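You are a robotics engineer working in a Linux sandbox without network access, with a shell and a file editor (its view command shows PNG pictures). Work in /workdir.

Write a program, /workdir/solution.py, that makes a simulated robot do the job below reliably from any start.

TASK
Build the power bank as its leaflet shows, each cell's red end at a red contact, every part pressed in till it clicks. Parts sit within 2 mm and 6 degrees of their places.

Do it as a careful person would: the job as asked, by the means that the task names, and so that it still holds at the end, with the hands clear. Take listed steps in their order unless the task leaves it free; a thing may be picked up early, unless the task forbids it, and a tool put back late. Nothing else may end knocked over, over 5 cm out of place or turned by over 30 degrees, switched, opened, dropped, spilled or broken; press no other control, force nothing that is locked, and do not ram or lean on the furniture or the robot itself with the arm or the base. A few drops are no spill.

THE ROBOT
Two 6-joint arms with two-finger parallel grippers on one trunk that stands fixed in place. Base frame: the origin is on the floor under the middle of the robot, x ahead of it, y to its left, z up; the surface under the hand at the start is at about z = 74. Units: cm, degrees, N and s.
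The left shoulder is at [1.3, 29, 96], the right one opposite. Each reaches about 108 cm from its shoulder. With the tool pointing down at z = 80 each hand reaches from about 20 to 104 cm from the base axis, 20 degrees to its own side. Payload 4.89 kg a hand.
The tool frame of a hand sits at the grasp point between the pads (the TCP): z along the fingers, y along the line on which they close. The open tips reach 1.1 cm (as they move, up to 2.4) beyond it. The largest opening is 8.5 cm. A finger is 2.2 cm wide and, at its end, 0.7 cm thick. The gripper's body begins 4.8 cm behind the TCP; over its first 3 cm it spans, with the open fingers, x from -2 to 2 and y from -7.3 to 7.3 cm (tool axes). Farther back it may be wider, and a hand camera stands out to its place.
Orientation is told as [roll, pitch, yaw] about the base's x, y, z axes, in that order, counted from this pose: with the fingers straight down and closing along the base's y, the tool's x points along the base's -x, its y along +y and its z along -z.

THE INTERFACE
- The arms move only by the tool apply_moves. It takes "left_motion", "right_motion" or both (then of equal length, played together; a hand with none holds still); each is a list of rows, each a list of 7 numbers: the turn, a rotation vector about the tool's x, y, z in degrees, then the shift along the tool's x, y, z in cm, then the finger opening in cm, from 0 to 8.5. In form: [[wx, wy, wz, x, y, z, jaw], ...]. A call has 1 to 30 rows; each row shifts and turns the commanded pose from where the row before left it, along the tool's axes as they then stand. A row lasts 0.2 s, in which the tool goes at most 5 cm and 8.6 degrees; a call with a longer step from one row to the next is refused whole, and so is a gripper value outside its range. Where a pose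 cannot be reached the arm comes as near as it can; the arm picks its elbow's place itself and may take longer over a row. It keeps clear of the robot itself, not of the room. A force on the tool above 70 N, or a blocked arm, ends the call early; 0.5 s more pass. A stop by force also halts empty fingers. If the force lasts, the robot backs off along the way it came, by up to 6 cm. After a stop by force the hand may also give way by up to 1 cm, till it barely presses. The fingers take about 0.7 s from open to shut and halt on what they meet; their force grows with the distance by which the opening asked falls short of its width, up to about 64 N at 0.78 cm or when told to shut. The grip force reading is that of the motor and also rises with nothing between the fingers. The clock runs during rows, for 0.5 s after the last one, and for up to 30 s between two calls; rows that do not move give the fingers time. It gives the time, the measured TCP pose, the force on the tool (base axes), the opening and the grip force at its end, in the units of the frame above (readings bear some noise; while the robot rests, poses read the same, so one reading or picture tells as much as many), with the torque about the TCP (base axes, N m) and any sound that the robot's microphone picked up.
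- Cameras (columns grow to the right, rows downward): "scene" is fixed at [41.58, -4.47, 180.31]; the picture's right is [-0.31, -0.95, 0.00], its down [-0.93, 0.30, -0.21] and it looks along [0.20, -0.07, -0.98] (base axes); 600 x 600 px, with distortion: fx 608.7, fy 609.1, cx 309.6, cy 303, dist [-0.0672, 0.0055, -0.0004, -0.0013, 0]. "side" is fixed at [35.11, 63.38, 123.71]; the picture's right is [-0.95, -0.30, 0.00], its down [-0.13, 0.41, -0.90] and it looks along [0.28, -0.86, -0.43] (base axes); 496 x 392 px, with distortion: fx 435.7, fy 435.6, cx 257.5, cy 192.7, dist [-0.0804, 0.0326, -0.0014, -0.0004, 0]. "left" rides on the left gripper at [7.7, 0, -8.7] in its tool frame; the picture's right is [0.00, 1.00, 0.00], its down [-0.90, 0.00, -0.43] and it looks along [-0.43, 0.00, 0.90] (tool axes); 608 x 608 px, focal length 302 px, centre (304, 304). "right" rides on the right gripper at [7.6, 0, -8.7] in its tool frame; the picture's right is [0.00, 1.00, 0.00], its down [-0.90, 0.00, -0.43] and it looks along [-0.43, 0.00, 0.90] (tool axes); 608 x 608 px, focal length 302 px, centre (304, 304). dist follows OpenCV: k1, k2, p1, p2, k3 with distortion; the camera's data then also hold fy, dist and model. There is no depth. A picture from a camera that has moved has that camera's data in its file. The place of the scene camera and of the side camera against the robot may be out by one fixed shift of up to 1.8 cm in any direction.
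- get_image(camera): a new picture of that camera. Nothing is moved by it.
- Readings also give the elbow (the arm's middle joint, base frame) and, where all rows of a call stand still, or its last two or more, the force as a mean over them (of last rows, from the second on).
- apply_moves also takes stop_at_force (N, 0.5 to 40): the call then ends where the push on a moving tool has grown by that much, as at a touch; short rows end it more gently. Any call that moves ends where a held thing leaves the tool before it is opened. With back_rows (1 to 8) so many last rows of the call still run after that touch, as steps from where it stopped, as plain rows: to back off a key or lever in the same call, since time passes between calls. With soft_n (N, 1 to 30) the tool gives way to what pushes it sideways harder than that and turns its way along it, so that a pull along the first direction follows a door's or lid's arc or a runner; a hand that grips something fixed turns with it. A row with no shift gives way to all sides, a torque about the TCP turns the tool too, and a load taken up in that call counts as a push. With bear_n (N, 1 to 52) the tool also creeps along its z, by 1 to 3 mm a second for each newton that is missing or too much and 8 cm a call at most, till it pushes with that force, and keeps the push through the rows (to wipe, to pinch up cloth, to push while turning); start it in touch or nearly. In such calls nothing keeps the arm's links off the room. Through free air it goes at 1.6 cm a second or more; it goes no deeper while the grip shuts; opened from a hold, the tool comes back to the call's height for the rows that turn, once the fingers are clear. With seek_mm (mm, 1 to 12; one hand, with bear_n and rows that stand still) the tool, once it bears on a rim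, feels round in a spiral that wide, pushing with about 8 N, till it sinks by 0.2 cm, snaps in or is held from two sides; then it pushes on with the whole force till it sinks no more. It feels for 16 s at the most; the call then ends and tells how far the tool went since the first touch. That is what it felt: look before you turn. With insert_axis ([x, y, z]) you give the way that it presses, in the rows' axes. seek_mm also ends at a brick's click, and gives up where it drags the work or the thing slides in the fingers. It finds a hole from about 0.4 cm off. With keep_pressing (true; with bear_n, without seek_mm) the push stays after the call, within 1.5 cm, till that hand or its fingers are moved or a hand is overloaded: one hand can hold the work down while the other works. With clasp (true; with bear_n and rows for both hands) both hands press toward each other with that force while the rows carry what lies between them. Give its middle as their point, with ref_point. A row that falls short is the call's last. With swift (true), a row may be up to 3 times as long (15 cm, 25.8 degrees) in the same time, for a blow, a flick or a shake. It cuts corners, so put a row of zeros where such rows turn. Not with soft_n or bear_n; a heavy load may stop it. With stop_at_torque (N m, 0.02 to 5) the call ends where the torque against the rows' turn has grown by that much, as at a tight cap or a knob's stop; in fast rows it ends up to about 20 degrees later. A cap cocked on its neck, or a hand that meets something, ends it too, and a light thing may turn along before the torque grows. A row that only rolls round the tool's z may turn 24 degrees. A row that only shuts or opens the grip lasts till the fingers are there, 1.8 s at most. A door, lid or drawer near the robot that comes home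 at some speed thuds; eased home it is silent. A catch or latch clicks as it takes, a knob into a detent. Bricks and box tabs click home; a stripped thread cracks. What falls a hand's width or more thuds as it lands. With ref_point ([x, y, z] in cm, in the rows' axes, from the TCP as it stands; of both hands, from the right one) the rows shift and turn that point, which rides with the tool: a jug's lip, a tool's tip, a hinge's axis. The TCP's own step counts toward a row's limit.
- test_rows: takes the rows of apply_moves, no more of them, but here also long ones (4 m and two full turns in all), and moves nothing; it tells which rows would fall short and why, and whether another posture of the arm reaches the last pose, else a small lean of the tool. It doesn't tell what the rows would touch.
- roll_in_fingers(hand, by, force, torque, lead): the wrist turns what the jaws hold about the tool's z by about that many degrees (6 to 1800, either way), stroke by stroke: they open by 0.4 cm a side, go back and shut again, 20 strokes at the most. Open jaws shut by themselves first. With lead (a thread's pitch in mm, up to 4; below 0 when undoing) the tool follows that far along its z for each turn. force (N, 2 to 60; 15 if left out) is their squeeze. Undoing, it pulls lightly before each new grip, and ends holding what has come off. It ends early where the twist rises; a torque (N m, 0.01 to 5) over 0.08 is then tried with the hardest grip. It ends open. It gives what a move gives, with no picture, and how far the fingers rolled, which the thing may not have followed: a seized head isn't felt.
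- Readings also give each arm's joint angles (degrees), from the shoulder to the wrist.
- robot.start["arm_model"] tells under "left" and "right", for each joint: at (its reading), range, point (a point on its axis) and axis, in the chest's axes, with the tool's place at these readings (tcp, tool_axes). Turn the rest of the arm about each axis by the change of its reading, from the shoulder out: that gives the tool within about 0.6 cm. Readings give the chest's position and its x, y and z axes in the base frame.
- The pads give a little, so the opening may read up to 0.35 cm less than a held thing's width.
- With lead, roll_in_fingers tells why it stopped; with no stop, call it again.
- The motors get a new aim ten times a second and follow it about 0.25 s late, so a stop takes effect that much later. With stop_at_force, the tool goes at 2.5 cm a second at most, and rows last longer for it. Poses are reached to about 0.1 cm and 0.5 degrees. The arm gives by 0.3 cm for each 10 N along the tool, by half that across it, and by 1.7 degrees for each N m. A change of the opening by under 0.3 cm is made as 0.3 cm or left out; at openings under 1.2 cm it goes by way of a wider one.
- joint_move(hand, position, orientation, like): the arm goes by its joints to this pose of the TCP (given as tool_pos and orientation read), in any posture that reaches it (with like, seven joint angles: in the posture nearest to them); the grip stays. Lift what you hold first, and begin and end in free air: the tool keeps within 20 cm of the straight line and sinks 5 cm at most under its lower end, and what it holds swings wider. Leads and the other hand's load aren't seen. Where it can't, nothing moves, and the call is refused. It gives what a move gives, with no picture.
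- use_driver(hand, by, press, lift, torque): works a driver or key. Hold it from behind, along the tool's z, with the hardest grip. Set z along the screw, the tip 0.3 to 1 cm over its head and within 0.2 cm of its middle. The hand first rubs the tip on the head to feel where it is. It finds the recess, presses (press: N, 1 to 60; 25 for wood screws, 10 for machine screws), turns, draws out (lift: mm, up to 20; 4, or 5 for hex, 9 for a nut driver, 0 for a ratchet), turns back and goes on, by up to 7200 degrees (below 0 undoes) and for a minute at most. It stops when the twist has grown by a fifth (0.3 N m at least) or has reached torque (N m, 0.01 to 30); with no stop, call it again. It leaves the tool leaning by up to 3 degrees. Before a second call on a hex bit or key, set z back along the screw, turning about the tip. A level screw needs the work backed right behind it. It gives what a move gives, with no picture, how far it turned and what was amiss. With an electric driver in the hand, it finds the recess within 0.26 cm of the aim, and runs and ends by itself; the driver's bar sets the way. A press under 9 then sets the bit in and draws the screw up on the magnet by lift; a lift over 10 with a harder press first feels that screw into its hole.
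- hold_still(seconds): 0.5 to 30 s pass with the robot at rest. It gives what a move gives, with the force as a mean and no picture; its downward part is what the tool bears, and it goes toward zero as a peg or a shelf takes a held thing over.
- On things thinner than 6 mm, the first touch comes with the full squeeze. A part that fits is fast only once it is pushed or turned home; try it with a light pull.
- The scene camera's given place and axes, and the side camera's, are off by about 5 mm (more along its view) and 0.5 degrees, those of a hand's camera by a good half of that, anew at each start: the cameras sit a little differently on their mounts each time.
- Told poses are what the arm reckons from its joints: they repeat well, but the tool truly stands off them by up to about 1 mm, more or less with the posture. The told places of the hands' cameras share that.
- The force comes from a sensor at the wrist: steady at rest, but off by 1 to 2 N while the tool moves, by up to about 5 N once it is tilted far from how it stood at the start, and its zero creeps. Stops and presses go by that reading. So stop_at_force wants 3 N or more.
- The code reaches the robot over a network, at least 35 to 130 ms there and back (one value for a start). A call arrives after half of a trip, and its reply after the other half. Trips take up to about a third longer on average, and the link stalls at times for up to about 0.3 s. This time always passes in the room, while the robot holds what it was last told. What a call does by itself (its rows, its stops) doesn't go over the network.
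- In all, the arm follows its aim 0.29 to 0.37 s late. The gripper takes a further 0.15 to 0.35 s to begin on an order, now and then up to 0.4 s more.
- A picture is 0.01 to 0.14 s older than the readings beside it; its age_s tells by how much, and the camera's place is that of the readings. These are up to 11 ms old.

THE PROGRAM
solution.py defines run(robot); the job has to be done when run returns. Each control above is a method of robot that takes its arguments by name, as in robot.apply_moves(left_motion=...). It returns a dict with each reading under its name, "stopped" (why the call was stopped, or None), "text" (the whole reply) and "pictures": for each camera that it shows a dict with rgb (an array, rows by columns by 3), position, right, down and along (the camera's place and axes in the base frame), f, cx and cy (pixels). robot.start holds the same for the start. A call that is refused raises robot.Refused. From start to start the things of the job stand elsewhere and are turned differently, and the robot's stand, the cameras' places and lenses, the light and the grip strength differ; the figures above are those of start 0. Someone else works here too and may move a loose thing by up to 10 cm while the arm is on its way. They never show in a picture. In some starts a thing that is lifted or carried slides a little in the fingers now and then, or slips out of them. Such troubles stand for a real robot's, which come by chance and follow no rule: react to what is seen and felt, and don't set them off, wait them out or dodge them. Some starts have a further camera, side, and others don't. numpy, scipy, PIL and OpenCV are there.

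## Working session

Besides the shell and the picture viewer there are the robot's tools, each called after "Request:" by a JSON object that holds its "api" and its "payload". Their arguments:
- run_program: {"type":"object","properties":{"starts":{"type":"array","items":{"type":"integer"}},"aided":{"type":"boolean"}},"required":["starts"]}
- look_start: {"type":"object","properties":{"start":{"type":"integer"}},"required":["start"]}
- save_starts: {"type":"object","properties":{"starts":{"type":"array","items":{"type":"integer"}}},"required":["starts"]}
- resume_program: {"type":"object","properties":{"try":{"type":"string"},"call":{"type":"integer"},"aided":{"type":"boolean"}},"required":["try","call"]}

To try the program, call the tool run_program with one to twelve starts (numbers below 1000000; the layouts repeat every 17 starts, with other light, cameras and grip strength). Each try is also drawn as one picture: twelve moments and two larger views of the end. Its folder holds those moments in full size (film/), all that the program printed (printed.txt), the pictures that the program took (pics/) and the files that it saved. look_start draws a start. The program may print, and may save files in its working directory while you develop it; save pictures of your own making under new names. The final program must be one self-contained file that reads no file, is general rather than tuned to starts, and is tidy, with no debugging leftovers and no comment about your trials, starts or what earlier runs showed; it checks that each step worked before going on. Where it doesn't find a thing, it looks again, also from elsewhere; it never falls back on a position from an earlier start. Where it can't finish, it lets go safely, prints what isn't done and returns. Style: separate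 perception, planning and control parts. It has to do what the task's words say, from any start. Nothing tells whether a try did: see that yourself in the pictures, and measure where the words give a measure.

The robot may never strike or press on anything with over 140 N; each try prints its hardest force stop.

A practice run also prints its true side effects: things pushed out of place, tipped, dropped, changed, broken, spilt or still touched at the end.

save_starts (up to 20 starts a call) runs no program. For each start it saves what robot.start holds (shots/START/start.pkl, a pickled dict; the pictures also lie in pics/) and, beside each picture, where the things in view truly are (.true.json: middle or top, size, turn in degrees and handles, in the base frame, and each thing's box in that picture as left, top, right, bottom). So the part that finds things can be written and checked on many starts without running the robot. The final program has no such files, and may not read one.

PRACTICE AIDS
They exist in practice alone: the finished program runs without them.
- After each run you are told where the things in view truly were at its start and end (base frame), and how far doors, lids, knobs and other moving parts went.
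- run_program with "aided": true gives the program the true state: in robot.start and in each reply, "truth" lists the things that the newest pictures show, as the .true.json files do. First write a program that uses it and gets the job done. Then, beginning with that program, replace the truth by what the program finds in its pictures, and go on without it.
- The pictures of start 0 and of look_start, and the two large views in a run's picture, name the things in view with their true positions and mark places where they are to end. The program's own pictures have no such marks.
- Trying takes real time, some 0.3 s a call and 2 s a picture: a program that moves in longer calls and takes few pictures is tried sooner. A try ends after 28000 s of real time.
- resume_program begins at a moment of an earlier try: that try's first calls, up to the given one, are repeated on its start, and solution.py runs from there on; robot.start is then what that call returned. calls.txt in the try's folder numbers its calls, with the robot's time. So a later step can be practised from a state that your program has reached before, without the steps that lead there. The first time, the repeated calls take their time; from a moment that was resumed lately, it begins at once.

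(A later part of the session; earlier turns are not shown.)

View /workdir/tmp/m0.png

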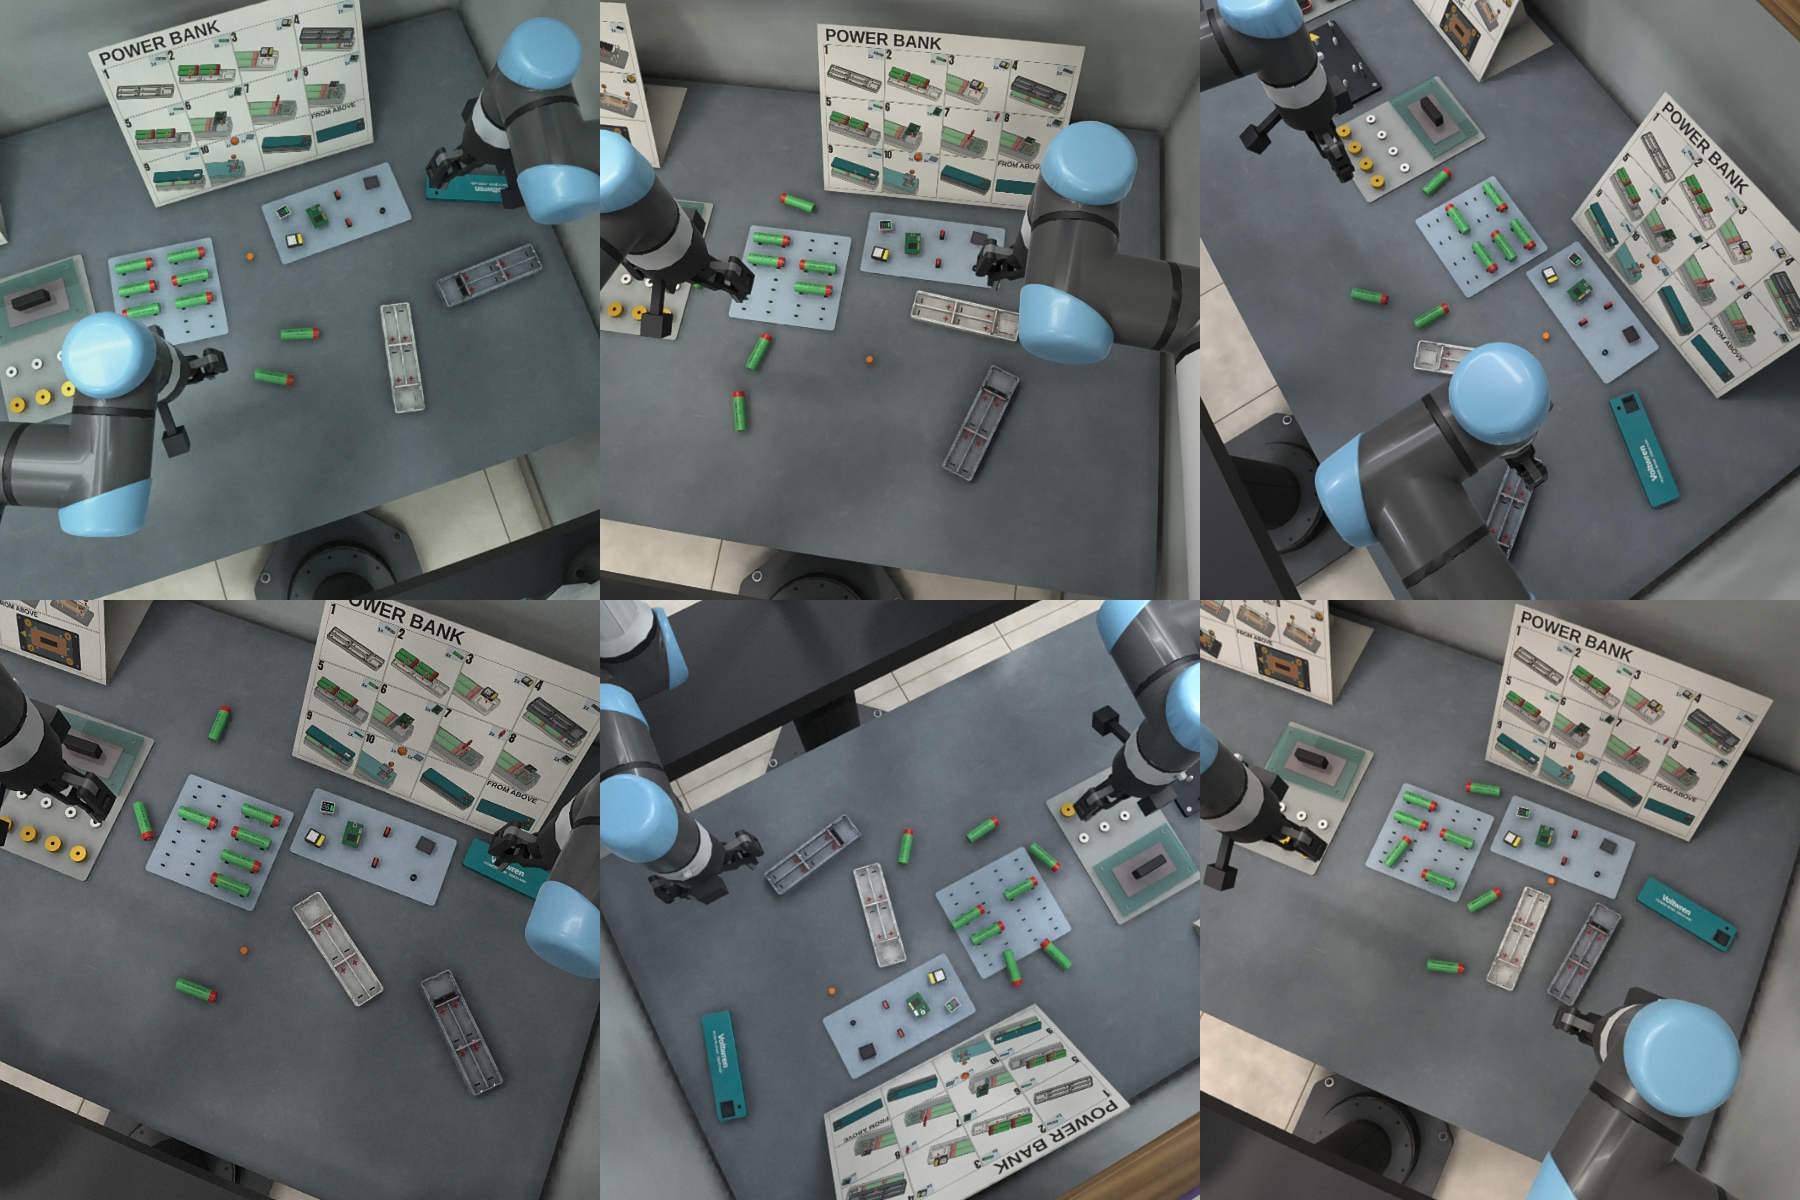

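View /workdir/tmp/m1.png

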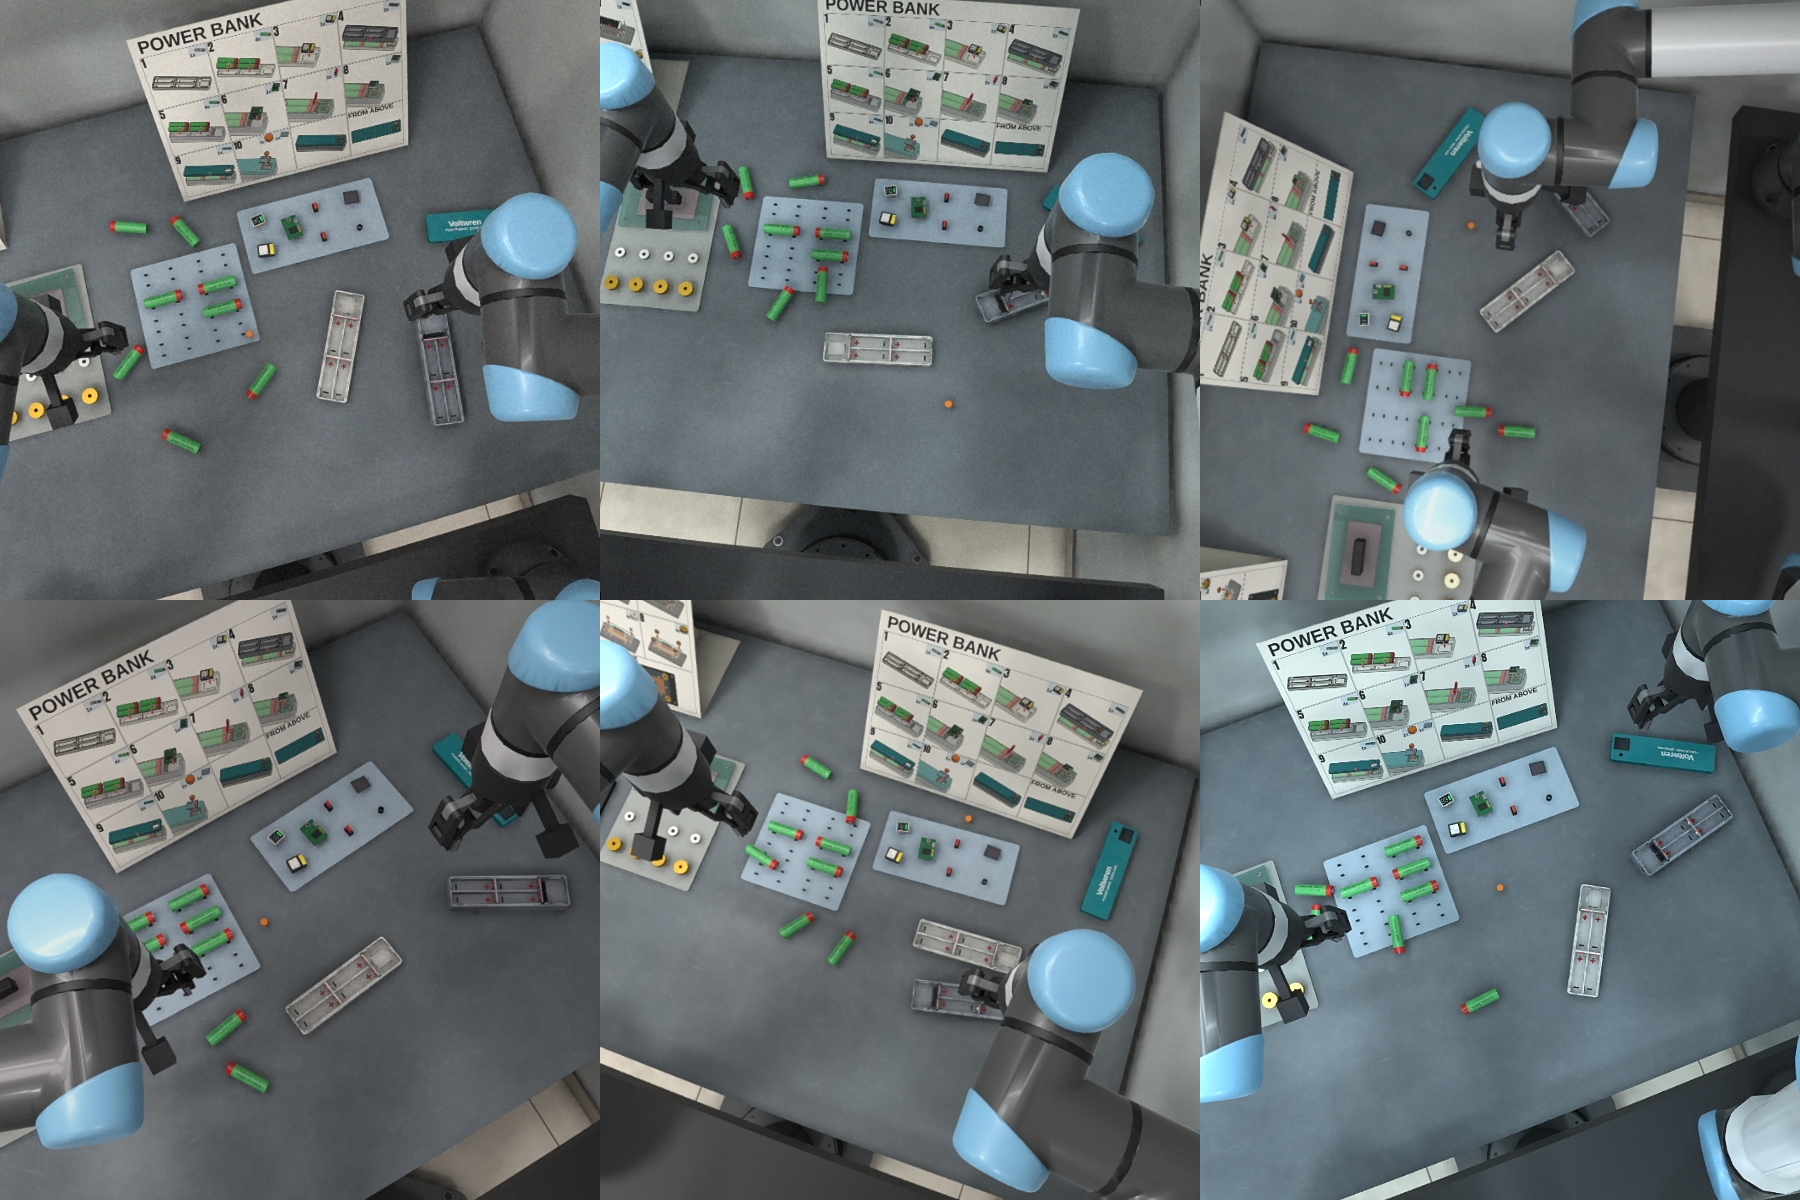

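View /workdir/tmp/m2.png

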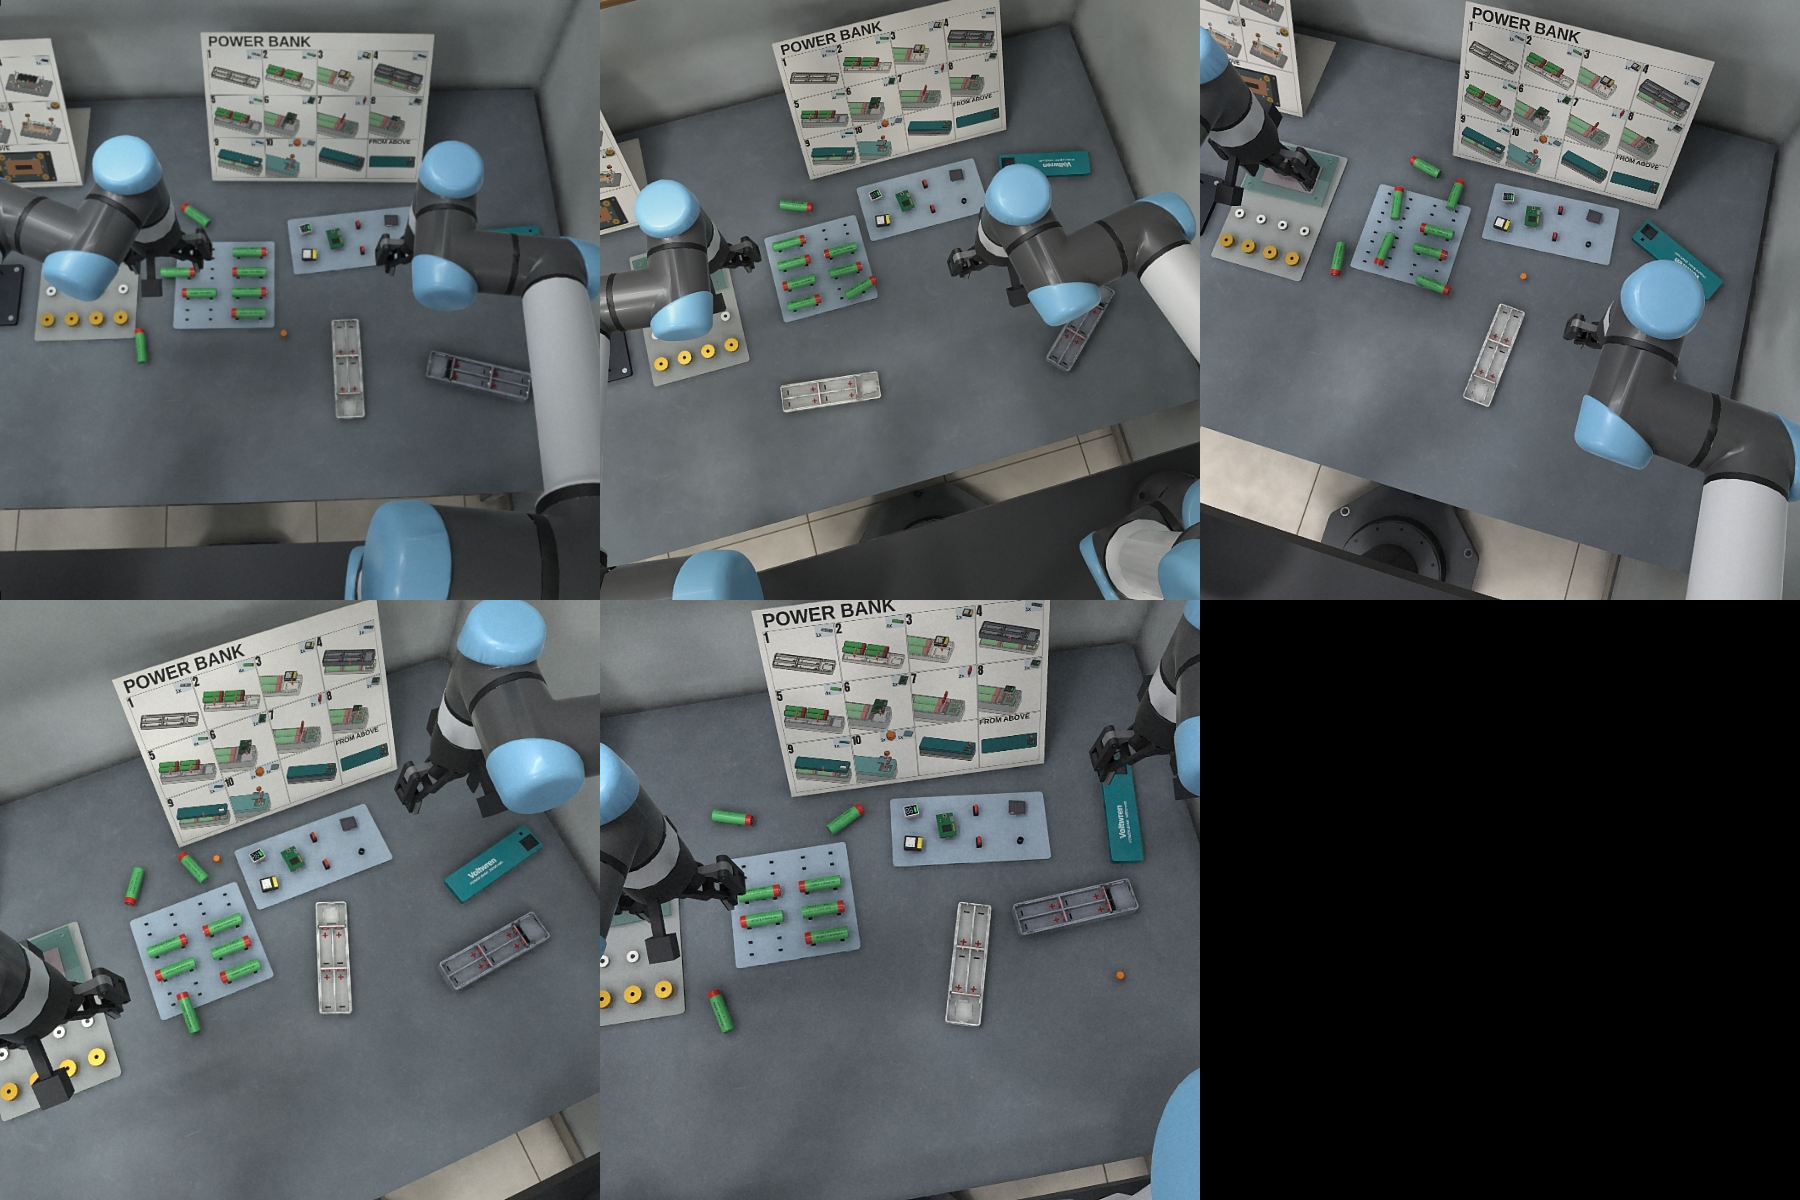

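```bash
cd /workdir; cat > tmp/tab.py <<'E'
import json,glob,pickle
for s in range(17):
    T={}
    for f in glob.glob(f'shots/{s}/pics/*.true.json'):
        for t in json.load(open(f))['things']:
            T[(t['name'],tuple(t['centre']))]=t
    d=pickle.load(open(f'shots/{s}/start.pkl','rb'))
    print('==',s,d['left_tool_pos'],d['right_tool_pos'],d['chest position'],list(d['pictures']), d['arm_model']['left']['point'][0])
    out={}
    for (n,c),t in sorted(T.items()):
        out.setdefault(n.split()[-1] if 'shell' not in n else n.split()[0],[]).append(f"{c[0]:.0f},{c[1]:.0f},{c[2]}/{t['yaw']:.0f}"+(f"t{t['tilt']}" if t['tilt'] else ''))
    print(' | '.join(k+' '+' '.join(v) for k,v in out.items()))
E
python tmp/tab.py
```

```text
== 0 [55.21, 9.78, 97.86] [70.77, -38.14, 98.27] [0.0, -0.0, 95.98] ['scene', 'right', 'left', 'side'] [6.0, 42.0, 0.0]
display 82,-12,75.7/-78 | board 79,-18,75.8/-82 | cell 54,-2,74.9/-118 60,-8,74.9/-105 71,7,75.4/-96t2 72,16,75.4/84t2 76,16,75.4/-96t2 81,16,75.4/-96t2 | grey 60,-43,75.2/94 | button 76,-4,74.6/-1 | fuse 77,-23,75.4/-88 82,-23,75.4/-88 | pane 82,-29,75.4/-95 | cover 76,-48,74.6/69 | module 76,-13,75.7/-96 | white 51,-24,74.7/169
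== 1 [55.16, 9.88, 102.52] [61.14, -31.37, 102.75] [0.01, 0.02, 95.98] ['scene', 'right', 'left', 'side'] [6.0, 42.0, 0.0]
display 80,-8,75.7/-80 | board 77,-14,75.8/-84 | cell 44,10,74.9/18 54,10,74.9/-15 67,2,75.4/-90t2 67,22,74.9/-41t131 71,12,75.4/-90t2 75,12,75.4/-90t2 | grey 48,-29,75.2/-20 | button 56,-9,74.6/68 | fuse 75,-19,75.4/-90 80,-19,75.4/-90 | pane 80,-25,75.4/-97 | cover 75,-45,74.6/-105 | module 75,-8,75.7/-98 | white 65,-25,74.7/-96
== 2 [56.63, 19.68, 99.84] [55.28, -28.76, 101.62] [0.03, 0.01, 96.0] ['scene', 'right', 'left', 'side'] [6.0, 42.0, 0.0]
display 85,-7,75.7/-80 | board 82,-13,75.8/-84 | cell 50,7,74.9/-45 58,-2,74.9/-1 72,2,75.4/-90t2 72,12,75.4/90t2 73,21,74.9/14 80,12,75.4/-90t2 | grey 51,-37,75.2/-145 | button 73,-16,74.6/127 | fuse 80,-18,75.4/-90 85,-18,75.4/-90 | pane 85,-24,75.4/-97 | cover 75,-41,74.6/76 | module 80,-7,75.7/-98 | white 59,-13,74.7/138
== 3 [53.39, 17.14, 107.45] [67.18, -37.06, 101.17] [0.01, -0.01, 96.01] ['scene', 'right', 'left', 'side'] [6.0, 42.0, 0.0]
display 75,-7,75.7/-80 | board 72,-13,75.8/-84 | cell 40,1,74.9/-88 58,2,75.4/90t2 62,2,75.4/-90t2 62,20,74.9/-139 66,12,75.4/-90t2 83,15,74.9/2 | grey 49,-39,75.2/46 | button 49,-4,74.6/-50 | fuse 70,-18,75.4/-90 75,-18,75.4/-90 | pane 75,-24,75.4/-97 | cover 76,-40,74.6/-95 | module 70,-7,75.7/-98 | white 54,-17,74.7/55
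== 4 [63.43, 23.61, 100.17] [46.66, -31.1, 99.02] [0.01, 0.0, 95.99] ['scene', 'right', 'left', 'side'] [6.0, 42.0, 0.0]
display 79,-9,75.7/-80 | board 76,-15,75.8/-84 | cell 50,-3,74.9/141 54,11,74.9/96 64,19,74.9/20 67,1,75.4/93t11 67,12,75.4/90t2 80,11,75.2/-164t14 | grey 43,-19,75.2/100 | button 67,-27,74.6/-59 | fuse 73,-20,75.4/-90 79,-20,75.4/-90 | pane 79,-26,75.4/-97 | cover 69,-50,74.6/-16 | module 73,-9,75.7/-98 | white 58,-13,74.7/-13
== 5 [59.54, 12.77, 102.89] [51.71, -36.39, 107.61] [0.01, -0.01, 95.98] ['scene', 'right', 'left', 'side'] [6.0, 42.0, 0.0]
display 85,-12,75.7/-80 | board 82,-18,75.8/-84 | cell 53,-10,74.9/-75 67,-12,74.9/-37 68,-3,75.4/90t2 69,6,75.4/-13 76,7,75.4/-90t2 80,7,75.4/-90t2 | grey 65,-32,75.2/-8 | button 75,-22,74.6/36 | fuse 80,-23,75.4/-90 85,-23,75.4/-90 | pane 85,-29,75.4/-97 | cover 79,-47,74.6/-100 | module 80,-12,75.7/-98 | white 63,-20,74.7/180
== 6 [55.18, 9.88, 98.06] [48.79, -39.05, 99.11] [0.0, -0.01, 96.0] ['scene', 'right', 'left', 'side'] [6.0, 42.0, 0.0]
display 75,-17,75.7/-80 | board 72,-23,75.8/-84 | cell 42,4,74.9/51 48,-11,74.9/129t129 57,10,74.9/-51 62,-8,75.4/-90t2 66,2,75.4/-90t2 80,5,74.9/70t109 | grey 42,-40,75.2/-8 | button 56,-11,75.1/-81 | fuse 70,-28,75.4/-90 75,-28,75.4/-90 | pane 75,-34,75.4/-97 | cover 64,-55,74.6/-100 | module 70,-17,75.7/-98 | white 50,-25,74.7/-26
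== 7 [65.5, 19.01, 98.22] [53.26, -30.61, 104.04] [-0.0, 0.0, 95.99] ['scene', 'right', 'left', 'side'] [6.0, 42.0, 0.0]
display 80,-7,75.7/-80 | board 77,-13,75.8/-84 | cell 57,10,75.2/-27t169 61,3,75.4/3t11 67,2,75.4/-90t2 68,21,74.9/-153 71,12,75.4/-90t2 80,20,74.9/-159 | grey 63,-34,75.2/116 | button 42,-21,74.6/111 | fuse 74,-18,75.4/-90 80,-18,75.4/-90 | pane 80,-24,75.4/-97 | cover 78,-45,74.6/-120 | module 74,-7,75.7/-98 | white 50,-8,74.7/93
== 8 [58.03, 15.61, 105.31] [55.48, -23.87, 107.07] [0.0, -0.01, 95.99] ['scene', 'right', 'left', 'side'] [6.0, 42.0, 0.0]
display 80,-7,75.7/-80 | board 77,-13,75.8/-84 | cell 50,9,74.9/3 58,7,75.3/-175t6 67,2,75.4/-90t2 67,12,75.4/90t2 72,21,74.9/155 85,14,74.9/-10 | grey 46,-36,75.2/-45 | button 63,-27,74.6/-19 | fuse 74,-18,75.4/-90 80,-18,75.4/-90 | pane 80,-24,75.4/-97 | cover 69,-41,74.6/62 | module 74,-7,75.7/-98 | white 51,-16,74.7/-135
== 9 [54.75, 12.3, 100.62] [52.68, -29.39, 108.49] [-0.0, 0.01, 96.0] ['scene', 'right', 'left', 'side'] [6.0, 42.0, 0.0]
display 77,-14,75.7/-73 | board 75,-20,75.8/-77 | cell 46,7,74.9/34 54,6,74.9/-78 66,20,75.1/-94t4 67,2,75.4/-90t2 71,12,75.4/-90t2 75,12,75.4/-90t2 | grey 51,-42,75.2/-119 | button 66,-6,74.6/176 | fuse 73,-25,75.4/-83 79,-25,75.4/-83 | pane 79,-31,75.4/-90 | cover 71,-49,74.6/-174 | module 72,-15,75.7/-91 | white 51,-12,74.7/-82
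== 10 [55.02, 10.83, 107.8] [45.3, -33.09, 105.5] [-0.01, -0.0, 96.0] ['scene', 'right', 'left', 'side'] [6.0, 42.0, 0.0]
display 73,-8,75.7/-77 | board 71,-14,75.8/-81 | cell 49,-6,74.9/-15 50,3,74.9/-37 60,14,75.4/-104t11 62,2,75.4/-90t2 66,12,75.4/-90t2 80,11,74.9/75 | grey 47,-29,75.2/102 | button 79,-19,74.6/-102 | fuse 68,-19,75.4/-87 74,-19,75.4/-87 | pane 74,-25,75.4/-94 | cover 78,-47,74.6/-5 | module 68,-9,75.7/-95 | white 56,-26,74.7/-88
== 11 [53.59, 16.51, 104.1] [67.92, -41.19, 98.63] [0.01, -0.01, 95.99] ['scene', 'right', 'left', 'side'] [6.0, 42.0, 0.0]
display 75,-7,75.7/-80 | board 72,-13,75.8/-84 | cell 41,-1,74.9/96 56,8,75.4/171t11 62,2,75.4/-90t2 63,21,74.9/-23 66,12,75.4/-90t2 68,19,75.2/-114t175 | grey 55,-43,75.2/104 | button 58,-11,74.6/-142 | fuse 70,-18,75.4/-90 75,-18,75.4/-90 | pane 75,-24,75.4/-97 | cover 70,-46,74.6/62 | module 70,-7,75.7/-98 | white 44,-22,74.7/-29
== 12 [55.92, 3.73, 102.48] [55.03, -35.24, 100.67] [-0.02, 0.0, 96.01] ['scene', 'right', 'left', 'side'] [6.0, 42.0, 0.0]
display 75,-18,75.7/-75 | board 73,-24,75.8/-79 | cell 53,13,74.9/9t27 58,-7,75.4/89t2 62,-7,75.4/-91t2 63,2,75.4/89t2 67,7,75.4/-92t3 80,4,74.9/50 | grey 44,-48,75.2/74 | button 54,-13,74.6/3 | fuse 71,-29,75.4/-85 76,-28,75.4/-85 | pane 77,-35,75.4/-92 | cover 72,-55,74.6/-87 | module 70,-18,75.7/-93 | white 47,-25,74.7/-180
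== 13 [63.94, 21.88, 100.18] [52.27, -20.17, 104.21] [0.01, 0.01, 96.0] ['scene', 'right', 'left', 'side'] [6.0, 42.0, 0.0]
display 80,-7,75.7/-80 | board 77,-13,75.8/-84 | cell 62,0,75.5/-75t2 62,12,75.4/-90t2 67,2,75.4/-90t2 67,12,75.4/90t2 71,2,75.4/90t2 71,12,75.4/-90t2 75,12,75.4/-90t2 | grey 44,-39,75.2/-48 | button 62,-30,74.6/88 | fuse 80,-18,75.4/-90 | pane 80,-24,75.4/-97 | cover 78,-43,74.6/77 | module 74,-7,75.7/-98 | white 44,11,74.7/-97
== 14 [69.34, 21.87, 101.02] [57.75, -32.49, 99.25] [0.0, 0.0, 95.99] ['scene', 'right', 'left', 'side'] [6.0, 42.0, 0.0]
display 86,-9,75.7/-77 | board 84,-14,75.8/-81 | cell 66,-0,75.4/-97t1 66,19,74.9/-172 70,11,75.4/176t120 72,2,75.4/-90t2 79,12,75.4/11t11 88,9,74.9/76 | grey 60,-45,75.2/-144 | button 72,-16,74.6/-126 | fuse 81,-20,75.4/-87 87,-19,75.4/-87 | pane 87,-26,75.4/-94 | cover 83,-43,74.6/64 | module 81,-9,75.7/-95 | white 56,-15,74.7/175
== 15 [55.01, 10.74, 104.94] [67.98, -41.55, 98.58] [-0.02, 0.0, 96.01] ['scene', 'right', 'left', 'side'] [6.0, 42.0, 0.0]
display 80,-17,75.7/-80 | board 77,-23,75.8/-84 | cell 59,2,75.4/0t8 62,-8,75.4/90t2 67,-8,75.4/-90t2 67,2,75.4/90t2 71,2,75.4/-90t2 83,4,74.9/148 | grey 50,-47,75.2/-84 | button 83,-11,74.6/-76 | fuse 74,-28,75.4/-90 80,-28,75.4/-90 | pane 80,-34,75.4/-97 | cover 64,-55,74.6/-78 | module 74,-17,75.7/-98 | white 59,-22,74.7/-21
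== 16 [55.07, 10.38, 101.26] [64.09, -45.91, 100.41] [-0.01, -0.0, 96.01] ['scene', 'right', 'left', 'side'] [6.0, 42.0, 0.0]
display 76,-19,75.7/-86 | board 72,-24,75.8/-90 | cell 49,14,74.9/16 58,-3,75.4/90t2 62,-3,75.4/-90t2 62,7,75.4/90t2 66,7,75.4/-90t2 80,10,74.9/-108t26 | grey 56,-41,75.2/-86 | button 44,-45,74.6/-22 | fuse 69,-28,75.4/-96 74,-29,75.4/-96 | pane 74,-36,75.4/-103 | cover 71,-52,74.6/-9 | module 70,-18,75.7/-104 | white 50,-23,74.7/163
```

```bash
cd /workdir; cat > tmp/geo.py <<'E'
import numpy as np, cv2, pickle, json
def rays(p,uv):
    uv=np.asarray(uv,float).reshape(-1,2)
    K=np.array([[p['f'],0,p['cx']],[0,p.get('fy',p['f']),p['cy']],[0,0,1]])
    n=cv2.undistortPoints(uv[:,None],K,np.array(p.get('dist',np.zeros(5)),float))[:,0]
    return n[:,:1]*np.array(p['right'])+n[:,1:]*np.array(p['down'])+np.array(p['along'])
def hit(p,uv,z):
    r=rays(p,uv);o=np.array(p['position'])
    return o+r*((z-o[2])/r[:,2:])
def tri(ps,uvs):
    A=np.zeros((3,3));b=np.zeros(3)
    for p,uv in zip(ps,uvs):
        r=rays(p,uv)[0];r/=np.linalg.norm(r);M=np.eye(3)-np.outer(r,r);A+=M;b+=M@np.array(p['position'])
    return np.linalg.solve(A,b)
E
cd tmp; python -c "
from geo import *
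d=pickle.load(open('../shots/0/start.pkl','rb'));P=d['pictures']
print(hit(P['scene'],[(156,207),(373,142)],74))
print(tri([P['scene'],P['side']],[(373,142),(186,170)]))
print(tri([P['scene'],P['side']],[(357,-18),(102,76)]))
print(hit(P['scene'],[(88,52)],98))
"; python -c "
import cv2
a=cv2.imread('../shots/0/pics/000_side.png');cv2.imwrite('a.png',cv2.resize(a,None,fx=2,fy=2,interpolation=cv2.INTER_CUBIC))"
```

```text
[[ 89.90271245   9.86304577  74.        ]
 [ 89.82380426 -32.90539768  74.        ]]
[ 86.21144262 -31.55112219  79.87656725]
[104.92899753 -31.25527883 102.49716119]
[[107.26685438  10.33532367  98.        ]]
```

View /workdir/tmp/a.png

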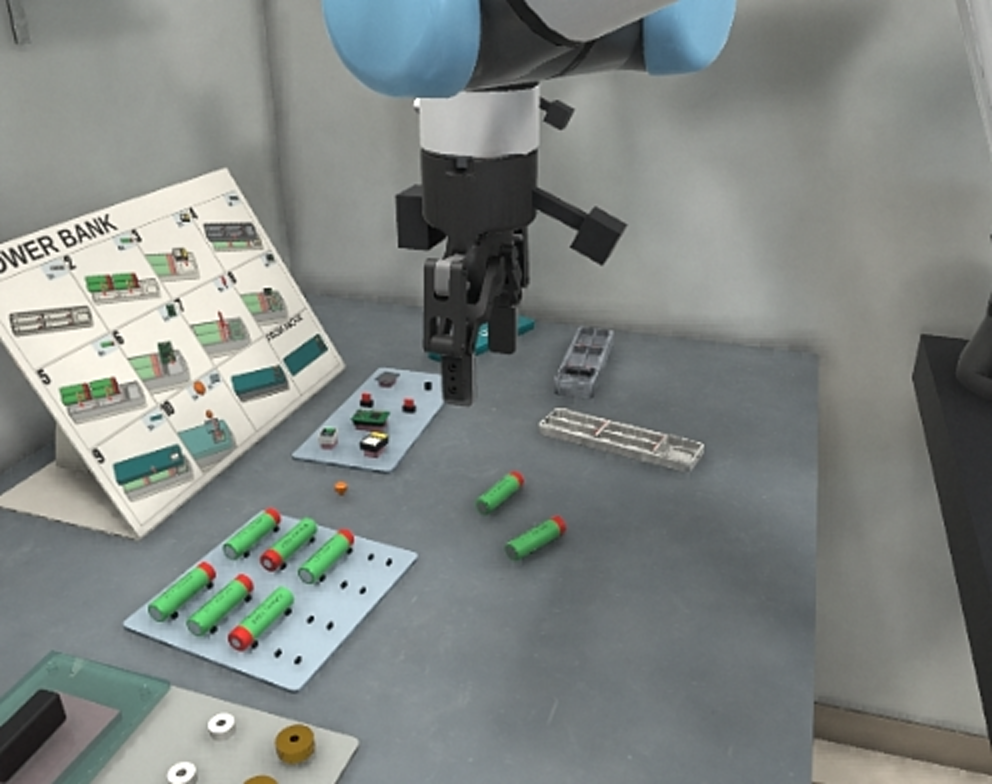

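```bash
cd /workdir; mkdir -p dev; cat > dev/base.py <<'E'
import numpy as np, cv2, pickle, time
from scipy.spatial.transform import Rotation as Rot
R0=np.diag([-1.,1,-1])
def Rof(rpy): return Rot.from_euler('xyz',rpy,degrees=True).as_matrix()@R0
class Arm:
    def __init__(s,robot,hand):
        s.r=robot;s.h=hand;s.take(robot.start);s.jaw=min(8.5,s.width);s.n=0
    def take(s,d):
        s.d=d;s.p=np.array(d[s.h+'_tool_pos'],float);s.R=Rof(d[s.h+'_orientation']);s.width=d[s.h+'_gripper_width'];s.F=np.array(d[s.h+'_force'])
    def rows(s,p,R,jaw,step=4.5,turn=8.):
        rv=Rot.from_matrix(s.R.T@R).as_rotvec(degrees=True);dp=np.array(p,float)-s.p
        n=max(1,int(np.ceil(max(np.linalg.norm(dp)/step,np.linalg.norm(rv)/turn))))
        out=[];Rc=s.R
        for i in range(n):
            out.append([*(rv/n),*(Rc.T@dp/n),jaw]);Rc=Rc@Rot.from_rotvec(rv/n,degrees=True).as_matrix()
        return [[float(x) for x in r] for r in out]
    def do(s,rows,**k):
        d=s.r.apply_moves(**{s.h+'_motion':rows},**k);s.take(d);return d
    def go(s,p,R=None,jaw=None,step=4.5,fix=1,**k):
        if R is None:R=s.R
        if jaw is not None:s.jaw=jaw
        rows=s.rows(p,R,s.jaw,step)
        while len(rows)>30:
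            s.do(rows[:30],**k);rows=s.rows(p,R,s.jaw,step)
        d=s.do(rows,**k)
        print('go',np.round(p,2),'err',np.round(s.p-p,2),np.round(Rot.from_matrix(s.R@R.T).as_rotvec(degrees=True),2),d['stopped'],list(d['pictures']))
        if fix and not d['stopped'] and np.linalg.norm(s.p-p)>0.3: return s.go(p,R,fix=fix-1)
        return d
    def snap(s,name):
        d=s.r.get_image(camera=s.h);pic=d['pictures'][s.h]
        pic=dict(pic,tcp=s.p,R=s.R,width=s.width,truth=d.get('truth'))
        pickle.dump(pic,open(name+'.pkl','wb'));return pic
E
cat > dev/e1.py <<'E'
def run(robot):
    a=Arm(robot,'right');l=Arm(robot,'left')
    print(robot.start.get('truth'))
    d=l.go([55,35,105]);print(d['text']);print(d.keys())
    R=Rof([0,-30,0]);cam=np.array([7.6,0,-8.7]);al=R@np.array([-.43,0,.9])
    k=0
    for f in (0.8,0.5,0.2):
        for y in (-27,-17,-7,3):
            P=np.array([90+17*f,y,74+24*f])
            c=P-al*16
            t=c-R@cam
            t[2]=max(t[2],82)
            a.go(t,R);a.snap(f'leaf{k}');k+=1
    a.go([65,-20,95],Rof([0,0,0]))
    for n,(x,y) in dict(tray1=(79,-13),tray2=(79,-21),tray3=(79,-28),cover=(76,-47),grey=(60,-43),white=(51,-24),btn=(76,-4),cells=(74,8)).items():
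        a.go([x,y,84],Rof([0,0,0]));a.snap(n)
E
cat dev/base.py dev/e1.py > solution.py
```

```text
(no output)
```

Request:
{"api": "run_program", "payload": {"starts": [0], "aided": true}}

```text
start 0: the program ran to its end; ended at 42 s after 44 calls; force stops 0; side effects: none; picture: runs/002_start0/film.png
truly, at the start (base frame, cm): white bottom shell middle [50.9, -24.0, 74.7], turned 169.0 degrees; grey middle shell middle [59.6, -43.4, 75.2], turned 94.0 degrees; torch module middle [76.2, -12.6, 75.7], turned -96.0 degrees; green control board middle [79.3, -17.9, 75.8], turned -82.0 degrees; charge display middle [81.8, -12.4, 75.7], turned -78.0 degrees; red blade fuse middle [82.3, -22.7, 75.4], turned -88.0 degrees; red blade fuse middle [76.7, -23.0, 75.4], turned -88.0 degrees; teal top cover middle [75.8, -47.6, 74.6], turned 69.0 degrees; smoked window pane middle [82.5, -29.3, 75.4], turned -95.0 degrees; orange power button middle [76.1, -4.4, 74.6], turned -1.0 degrees; green lithium cell middle [54.3, -2.0, 74.9], turned -118.0 degrees; green lithium cell middle [72.3, 16.5, 75.4], turned 84.0 degrees; green lithium cell middle [76.5, 16.1, 75.4], turned -96.0 degrees; green lithium cell middle [80.7, 15.7, 75.4], turned -96.0 degrees; green lithium cell middle [60.1, -8.5, 74.9], turned -105.0 degrees; green lithium cell middle [71.3, 7.2, 75.4], turned -96.0 degrees
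truly, at the end (base frame, cm): white bottom shell middle [50.9, -24.0, 74.7], turned 169.0 degrees; grey middle shell middle [59.6, -43.4, 75.2], turned 94.0 degrees; torch module middle [76.2, -12.6, 75.7], turned -96.0 degrees; green control board middle [79.3, -17.9, 75.8], turned -82.0 degrees; charge display middle [81.8, -12.4, 75.7], turned -78.0 degrees; red blade fuse middle [82.3, -22.7, 75.4], turned -88.0 degrees; red blade fuse middle [76.7, -23.0, 75.4], turned -88.0 degrees; teal top cover middle [75.8, -47.6, 74.6], turned 69.0 degrees; smoked window pane middle [82.5, -29.3, 75.4], turned -95.0 degrees; orange power button middle [76.1, -4.4, 74.6], turned -1.0 degrees; green lithium cell middle [54.3, -2.0, 74.9], turned -118.0 degrees; green lithium cell middle [72.3, 16.5, 75.4], turned 84.0 degrees; green lithium cell middle [76.5, 16.1, 75.4], turned -96.0 degrees; green lithium cell middle [80.7, 15.7, 75.4], turned -96.0 degrees; green lithium cell middle [60.1, -8.5, 74.9], turned -105.0 degrees; green lithium cell middle [71.3, 7.2, 75.4], turned -96.0 degrees
ow: [22.3, -43.68, 135.2]
left joints allow a turn about the tool's z of: [160.0, -180.0]
chest position: [0.0, -0.0, 95.98]
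chest axes: [[1.0, 0.0001, 0.0], [-0.0001, 1.0, 0.0], [0.0, 0.0, 1.0]]
dict_keys(['stopped', 'text', 'time', 'left_tool_pos', 'left_orientation', 'left_force', 'left_torque', 'left_gripper_width', 'left_grip_force', 'left_joint angles', 'left_elbow', 'right_tool_pos', 'right_orientation', 'right_force', 'right_torque', 'right_gripper_width', 'right_grip_force', 'right_joint angles', 'right_elbow', "left joints allow a turn about the tool's z of", 'chest position', 'chest axes', 'truth', 'pictures'])
go [101.37 -27.    98.5 ] err [ 0.02 -0.08  0.01] [-0.09  0.2   0.05] None []
go [101.37 -17.    98.5 ] err [-0.04  0.08  0.  ] [ 0.17 -0.3   0.  ] None []
go [101.37  -7.    98.5 ] err [-0.11 -2.28  0.02] [ 0.17 -0.1   0.  ] None []
go [101.37  -7.    98.5 ] err [-0.22 -1.88 -0.08] [ 0.26 -0.2  -0.05] None []
go [101.37   3.    98.5 ] err [ -0.32 -11.39  -0.07] [ 0.09 -0.5   0.05] None []
go [101.37   3.    98.5 ] err [ -0.44 -11.    -0.17] [ 0.09 -0.6   0.05] None []
go [ 96.27 -27.    91.3 ] err [-0.03 -0.05  0.03] [ 0.35 -0.3   0.1 ] None []
go [ 96.27 -17.    91.3 ] err [ 0.01  0.07 -0.12] [-0.26  0.1  -0.05] None []
go [96.27 -7.   91.3 ] err [0.06 0.   0.01] [-0.26  0.1  -0.05] None []
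go [96.27  3.   91.3 ] err [-0.03  0.    0.06] [ 0.26  0.1  -0.05] None []
go [ 91.17 -27.    84.1 ] err [0.08 0.09 0.01] [-0.09 -0.    0.15] None []
go [ 91.17 -17.    84.1 ] err [-0.01 -0.13  0.01] [-0.09 -0.    0.15] None []
go [91.17 -7.   84.1 ] err [ 0.12 -0.16  0.06] [-0.  -0.  -0.4] None []
go [91.17  3.   84.1 ] err [-0.06  0.09 -0.04] [0.09 0.1  0.25] None []
go [ 65 -20  95] err [-0.07  0.13 -0.09] [ 0.3 -0.1 -0.2] None []
go [ 79 -13  84] err [ 0.02 -0.02  0.02] [-0.4  0.2  0.1] None []
go [ 79 -21  84] err [ 0.02 -0.01 -0.06] [ 0.3 -0.1  0.1] None []
go [ 79 -28  84] err [-0.04 -0.01  0.06] [ 0.3 -0.2  0.1] None []
go [ 76 -47  84] err [0.33 3.16 0.14] [-0.3  0.2  0. ] stopped in row 5 (right hand): the arm was blocked (forearm on something outside); the commanded pose is now the measured one []
go [ 60 -43  84] err [15.29 -0.9   0.07] [-0.3  0.2  0. ] stopped in row 2 (right hand): the arm was blocked; the commanded pose is now the measured one []
go [ 51 -24  84] err [-0.09  0.03  0.05] [-0.4 -0.1 -0. ] None []
go [76 -4 84] err [ 0.11 -0.05  0.01] [ 0.3  0.2 -0. ] None []
go [74  8 84] err [-0.03 -0.01  0.07] [-0.2 -0.2 -0.1] None []
```

```bash
cd /workdir; ls runs/002_start0 runs/002_start0/*/ | head -90; head -c 3000 runs/002_start0/calls.txt
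```

```text
runs/002_start0:
btn.pkl
calls.txt
cells.pkl
cover.pkl
film
film.png
grey.pkl
leaf0.pkl
leaf1.pkl
leaf10.pkl
leaf11.pkl
leaf2.pkl
leaf3.pkl
leaf4.pkl
leaf5.pkl
leaf6.pkl
leaf7.pkl
leaf8.pkl
leaf9.pkl
pics
printed.txt
solution.py
tray1.pkl
tray2.pkl
tray3.pkl
white.pkl

runs/002_start0/film/:
00_0s.png
01_5s.png
02_5s.png
03_10s.png
04_16s.png
05_22s.png
06_22s.png
07_29s.png
08_35s.png
09_41s.png
10_41s.png
11_42s.png

runs/002_start0/pics/:
000_left.json
000_left.png
000_right.json
000_right.png
000_scene.json
000_scene.png
000_side.json
000_side.png
004_right.json
004_right.png
006_right.json
006_right.png
009_right.json
009_right.png
013_right.json
013_right.png
015_right.json
015_right.png
017_right.json
017_right.png
020_right.json
020_right.png
022_right.json
022_right.png
024_right.json
024_right.png
027_right.json
027_right.png
029_right.json
029_right.png
031_right.json
031_right.png
035_right.json
035_right.png
037_right.json
037_right.png
039_right.json
039_right.png
042_right.json
042_right.png
044_right.json
044_right.png
046_right.json
046_right.png
049_right.json
049_right.png
051_right.json
1 2.0 s apply_moves
2 5.0 s apply_moves
3 5.1 s get_image
4 6.5 s apply_moves
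5 6.5 s get_image
6 7.8 s apply_moves
7 9.4 s apply_moves
8 9.5 s get_image
9 10.3 s apply_moves
10 11.1 s apply_moves
11 11.2 s get_image
12 12.9 s apply_moves
13 13.0 s get_image
14 14.2 s apply_moves
15 14.3 s get_image
16 15.7 s apply_moves
17 15.7 s get_image
18 16.9 s apply_moves
19 17.0 s get_image
20 19.8 s apply_moves
21 19.9 s get_image
22 21.9 s apply_moves
23 22.0 s get_image
24 24.1 s apply_moves
25 24.1 s get_image
26 25.5 s apply_moves
27 25.5 s get_image
28 29.0 s apply_moves
29 30.6 s apply_moves
30 30.7 s get_image
31 31.7 s apply_moves
32 31.7 s get_image
33 32.8 s apply_moves
34 32.8 s get_image
35 34.6 s apply_moves
36 34.6 s get_image
37 35.5 s apply_moves
38 35.6 s get_image
39 37.6 s apply_moves
40 37.7 s get_image
41 40.7 s apply_moves
42 40.8 s get_image
43 42.0 s apply_moves
44 42.0 s get_image
```

View /workdir/runs/002_start0/film.png

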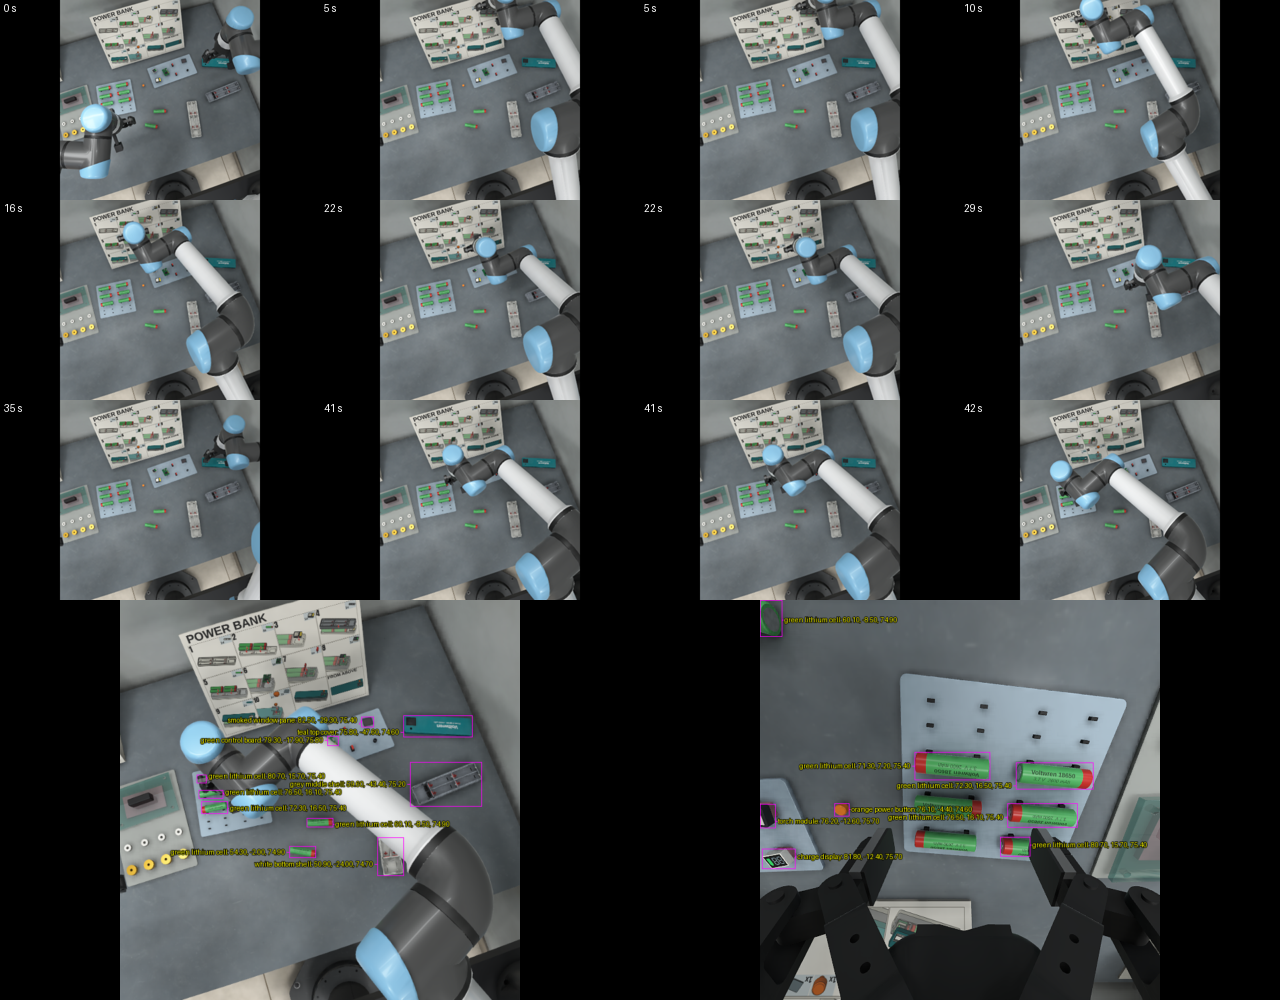

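```bash
cd /workdir; cat > tmp/mont.py <<'E'
import sys,pickle,cv2,numpy as np
def load(f):
    if f.endswith('.pkl'): return np.ascontiguousarray(pickle.load(open(f,'rb'))['rgb'][...,::-1])
    return cv2.imread(f)
def grid(L,n):
    L=list(L)
    h=max(i.shape[0] for i in L);w=max(i.shape[1] for i in L)
    L=[cv2.copyMakeBorder(i,0,h-i.shape[0],0,w-i.shape[1],cv2.BORDER_CONSTANT) for i in L]
    while len(L)%n: L.append(np.zeros_like(L[0]))
    return np.vstack([np.hstack(L[i:i+n]) for i in range(0,len(L),n)])
E
cd tmp; python -c "
from mont import *
L=[load(f'../runs/002_start0/leaf{k}.pkl')[:400][::-1,::-1] for k in (2,1,0,7,5,4,11,10,9,8)]
cv2.imwrite('a.png',grid([L[i] for i in (0,2,3,5,6,9)],2))
"
```

```text
(no output)
```

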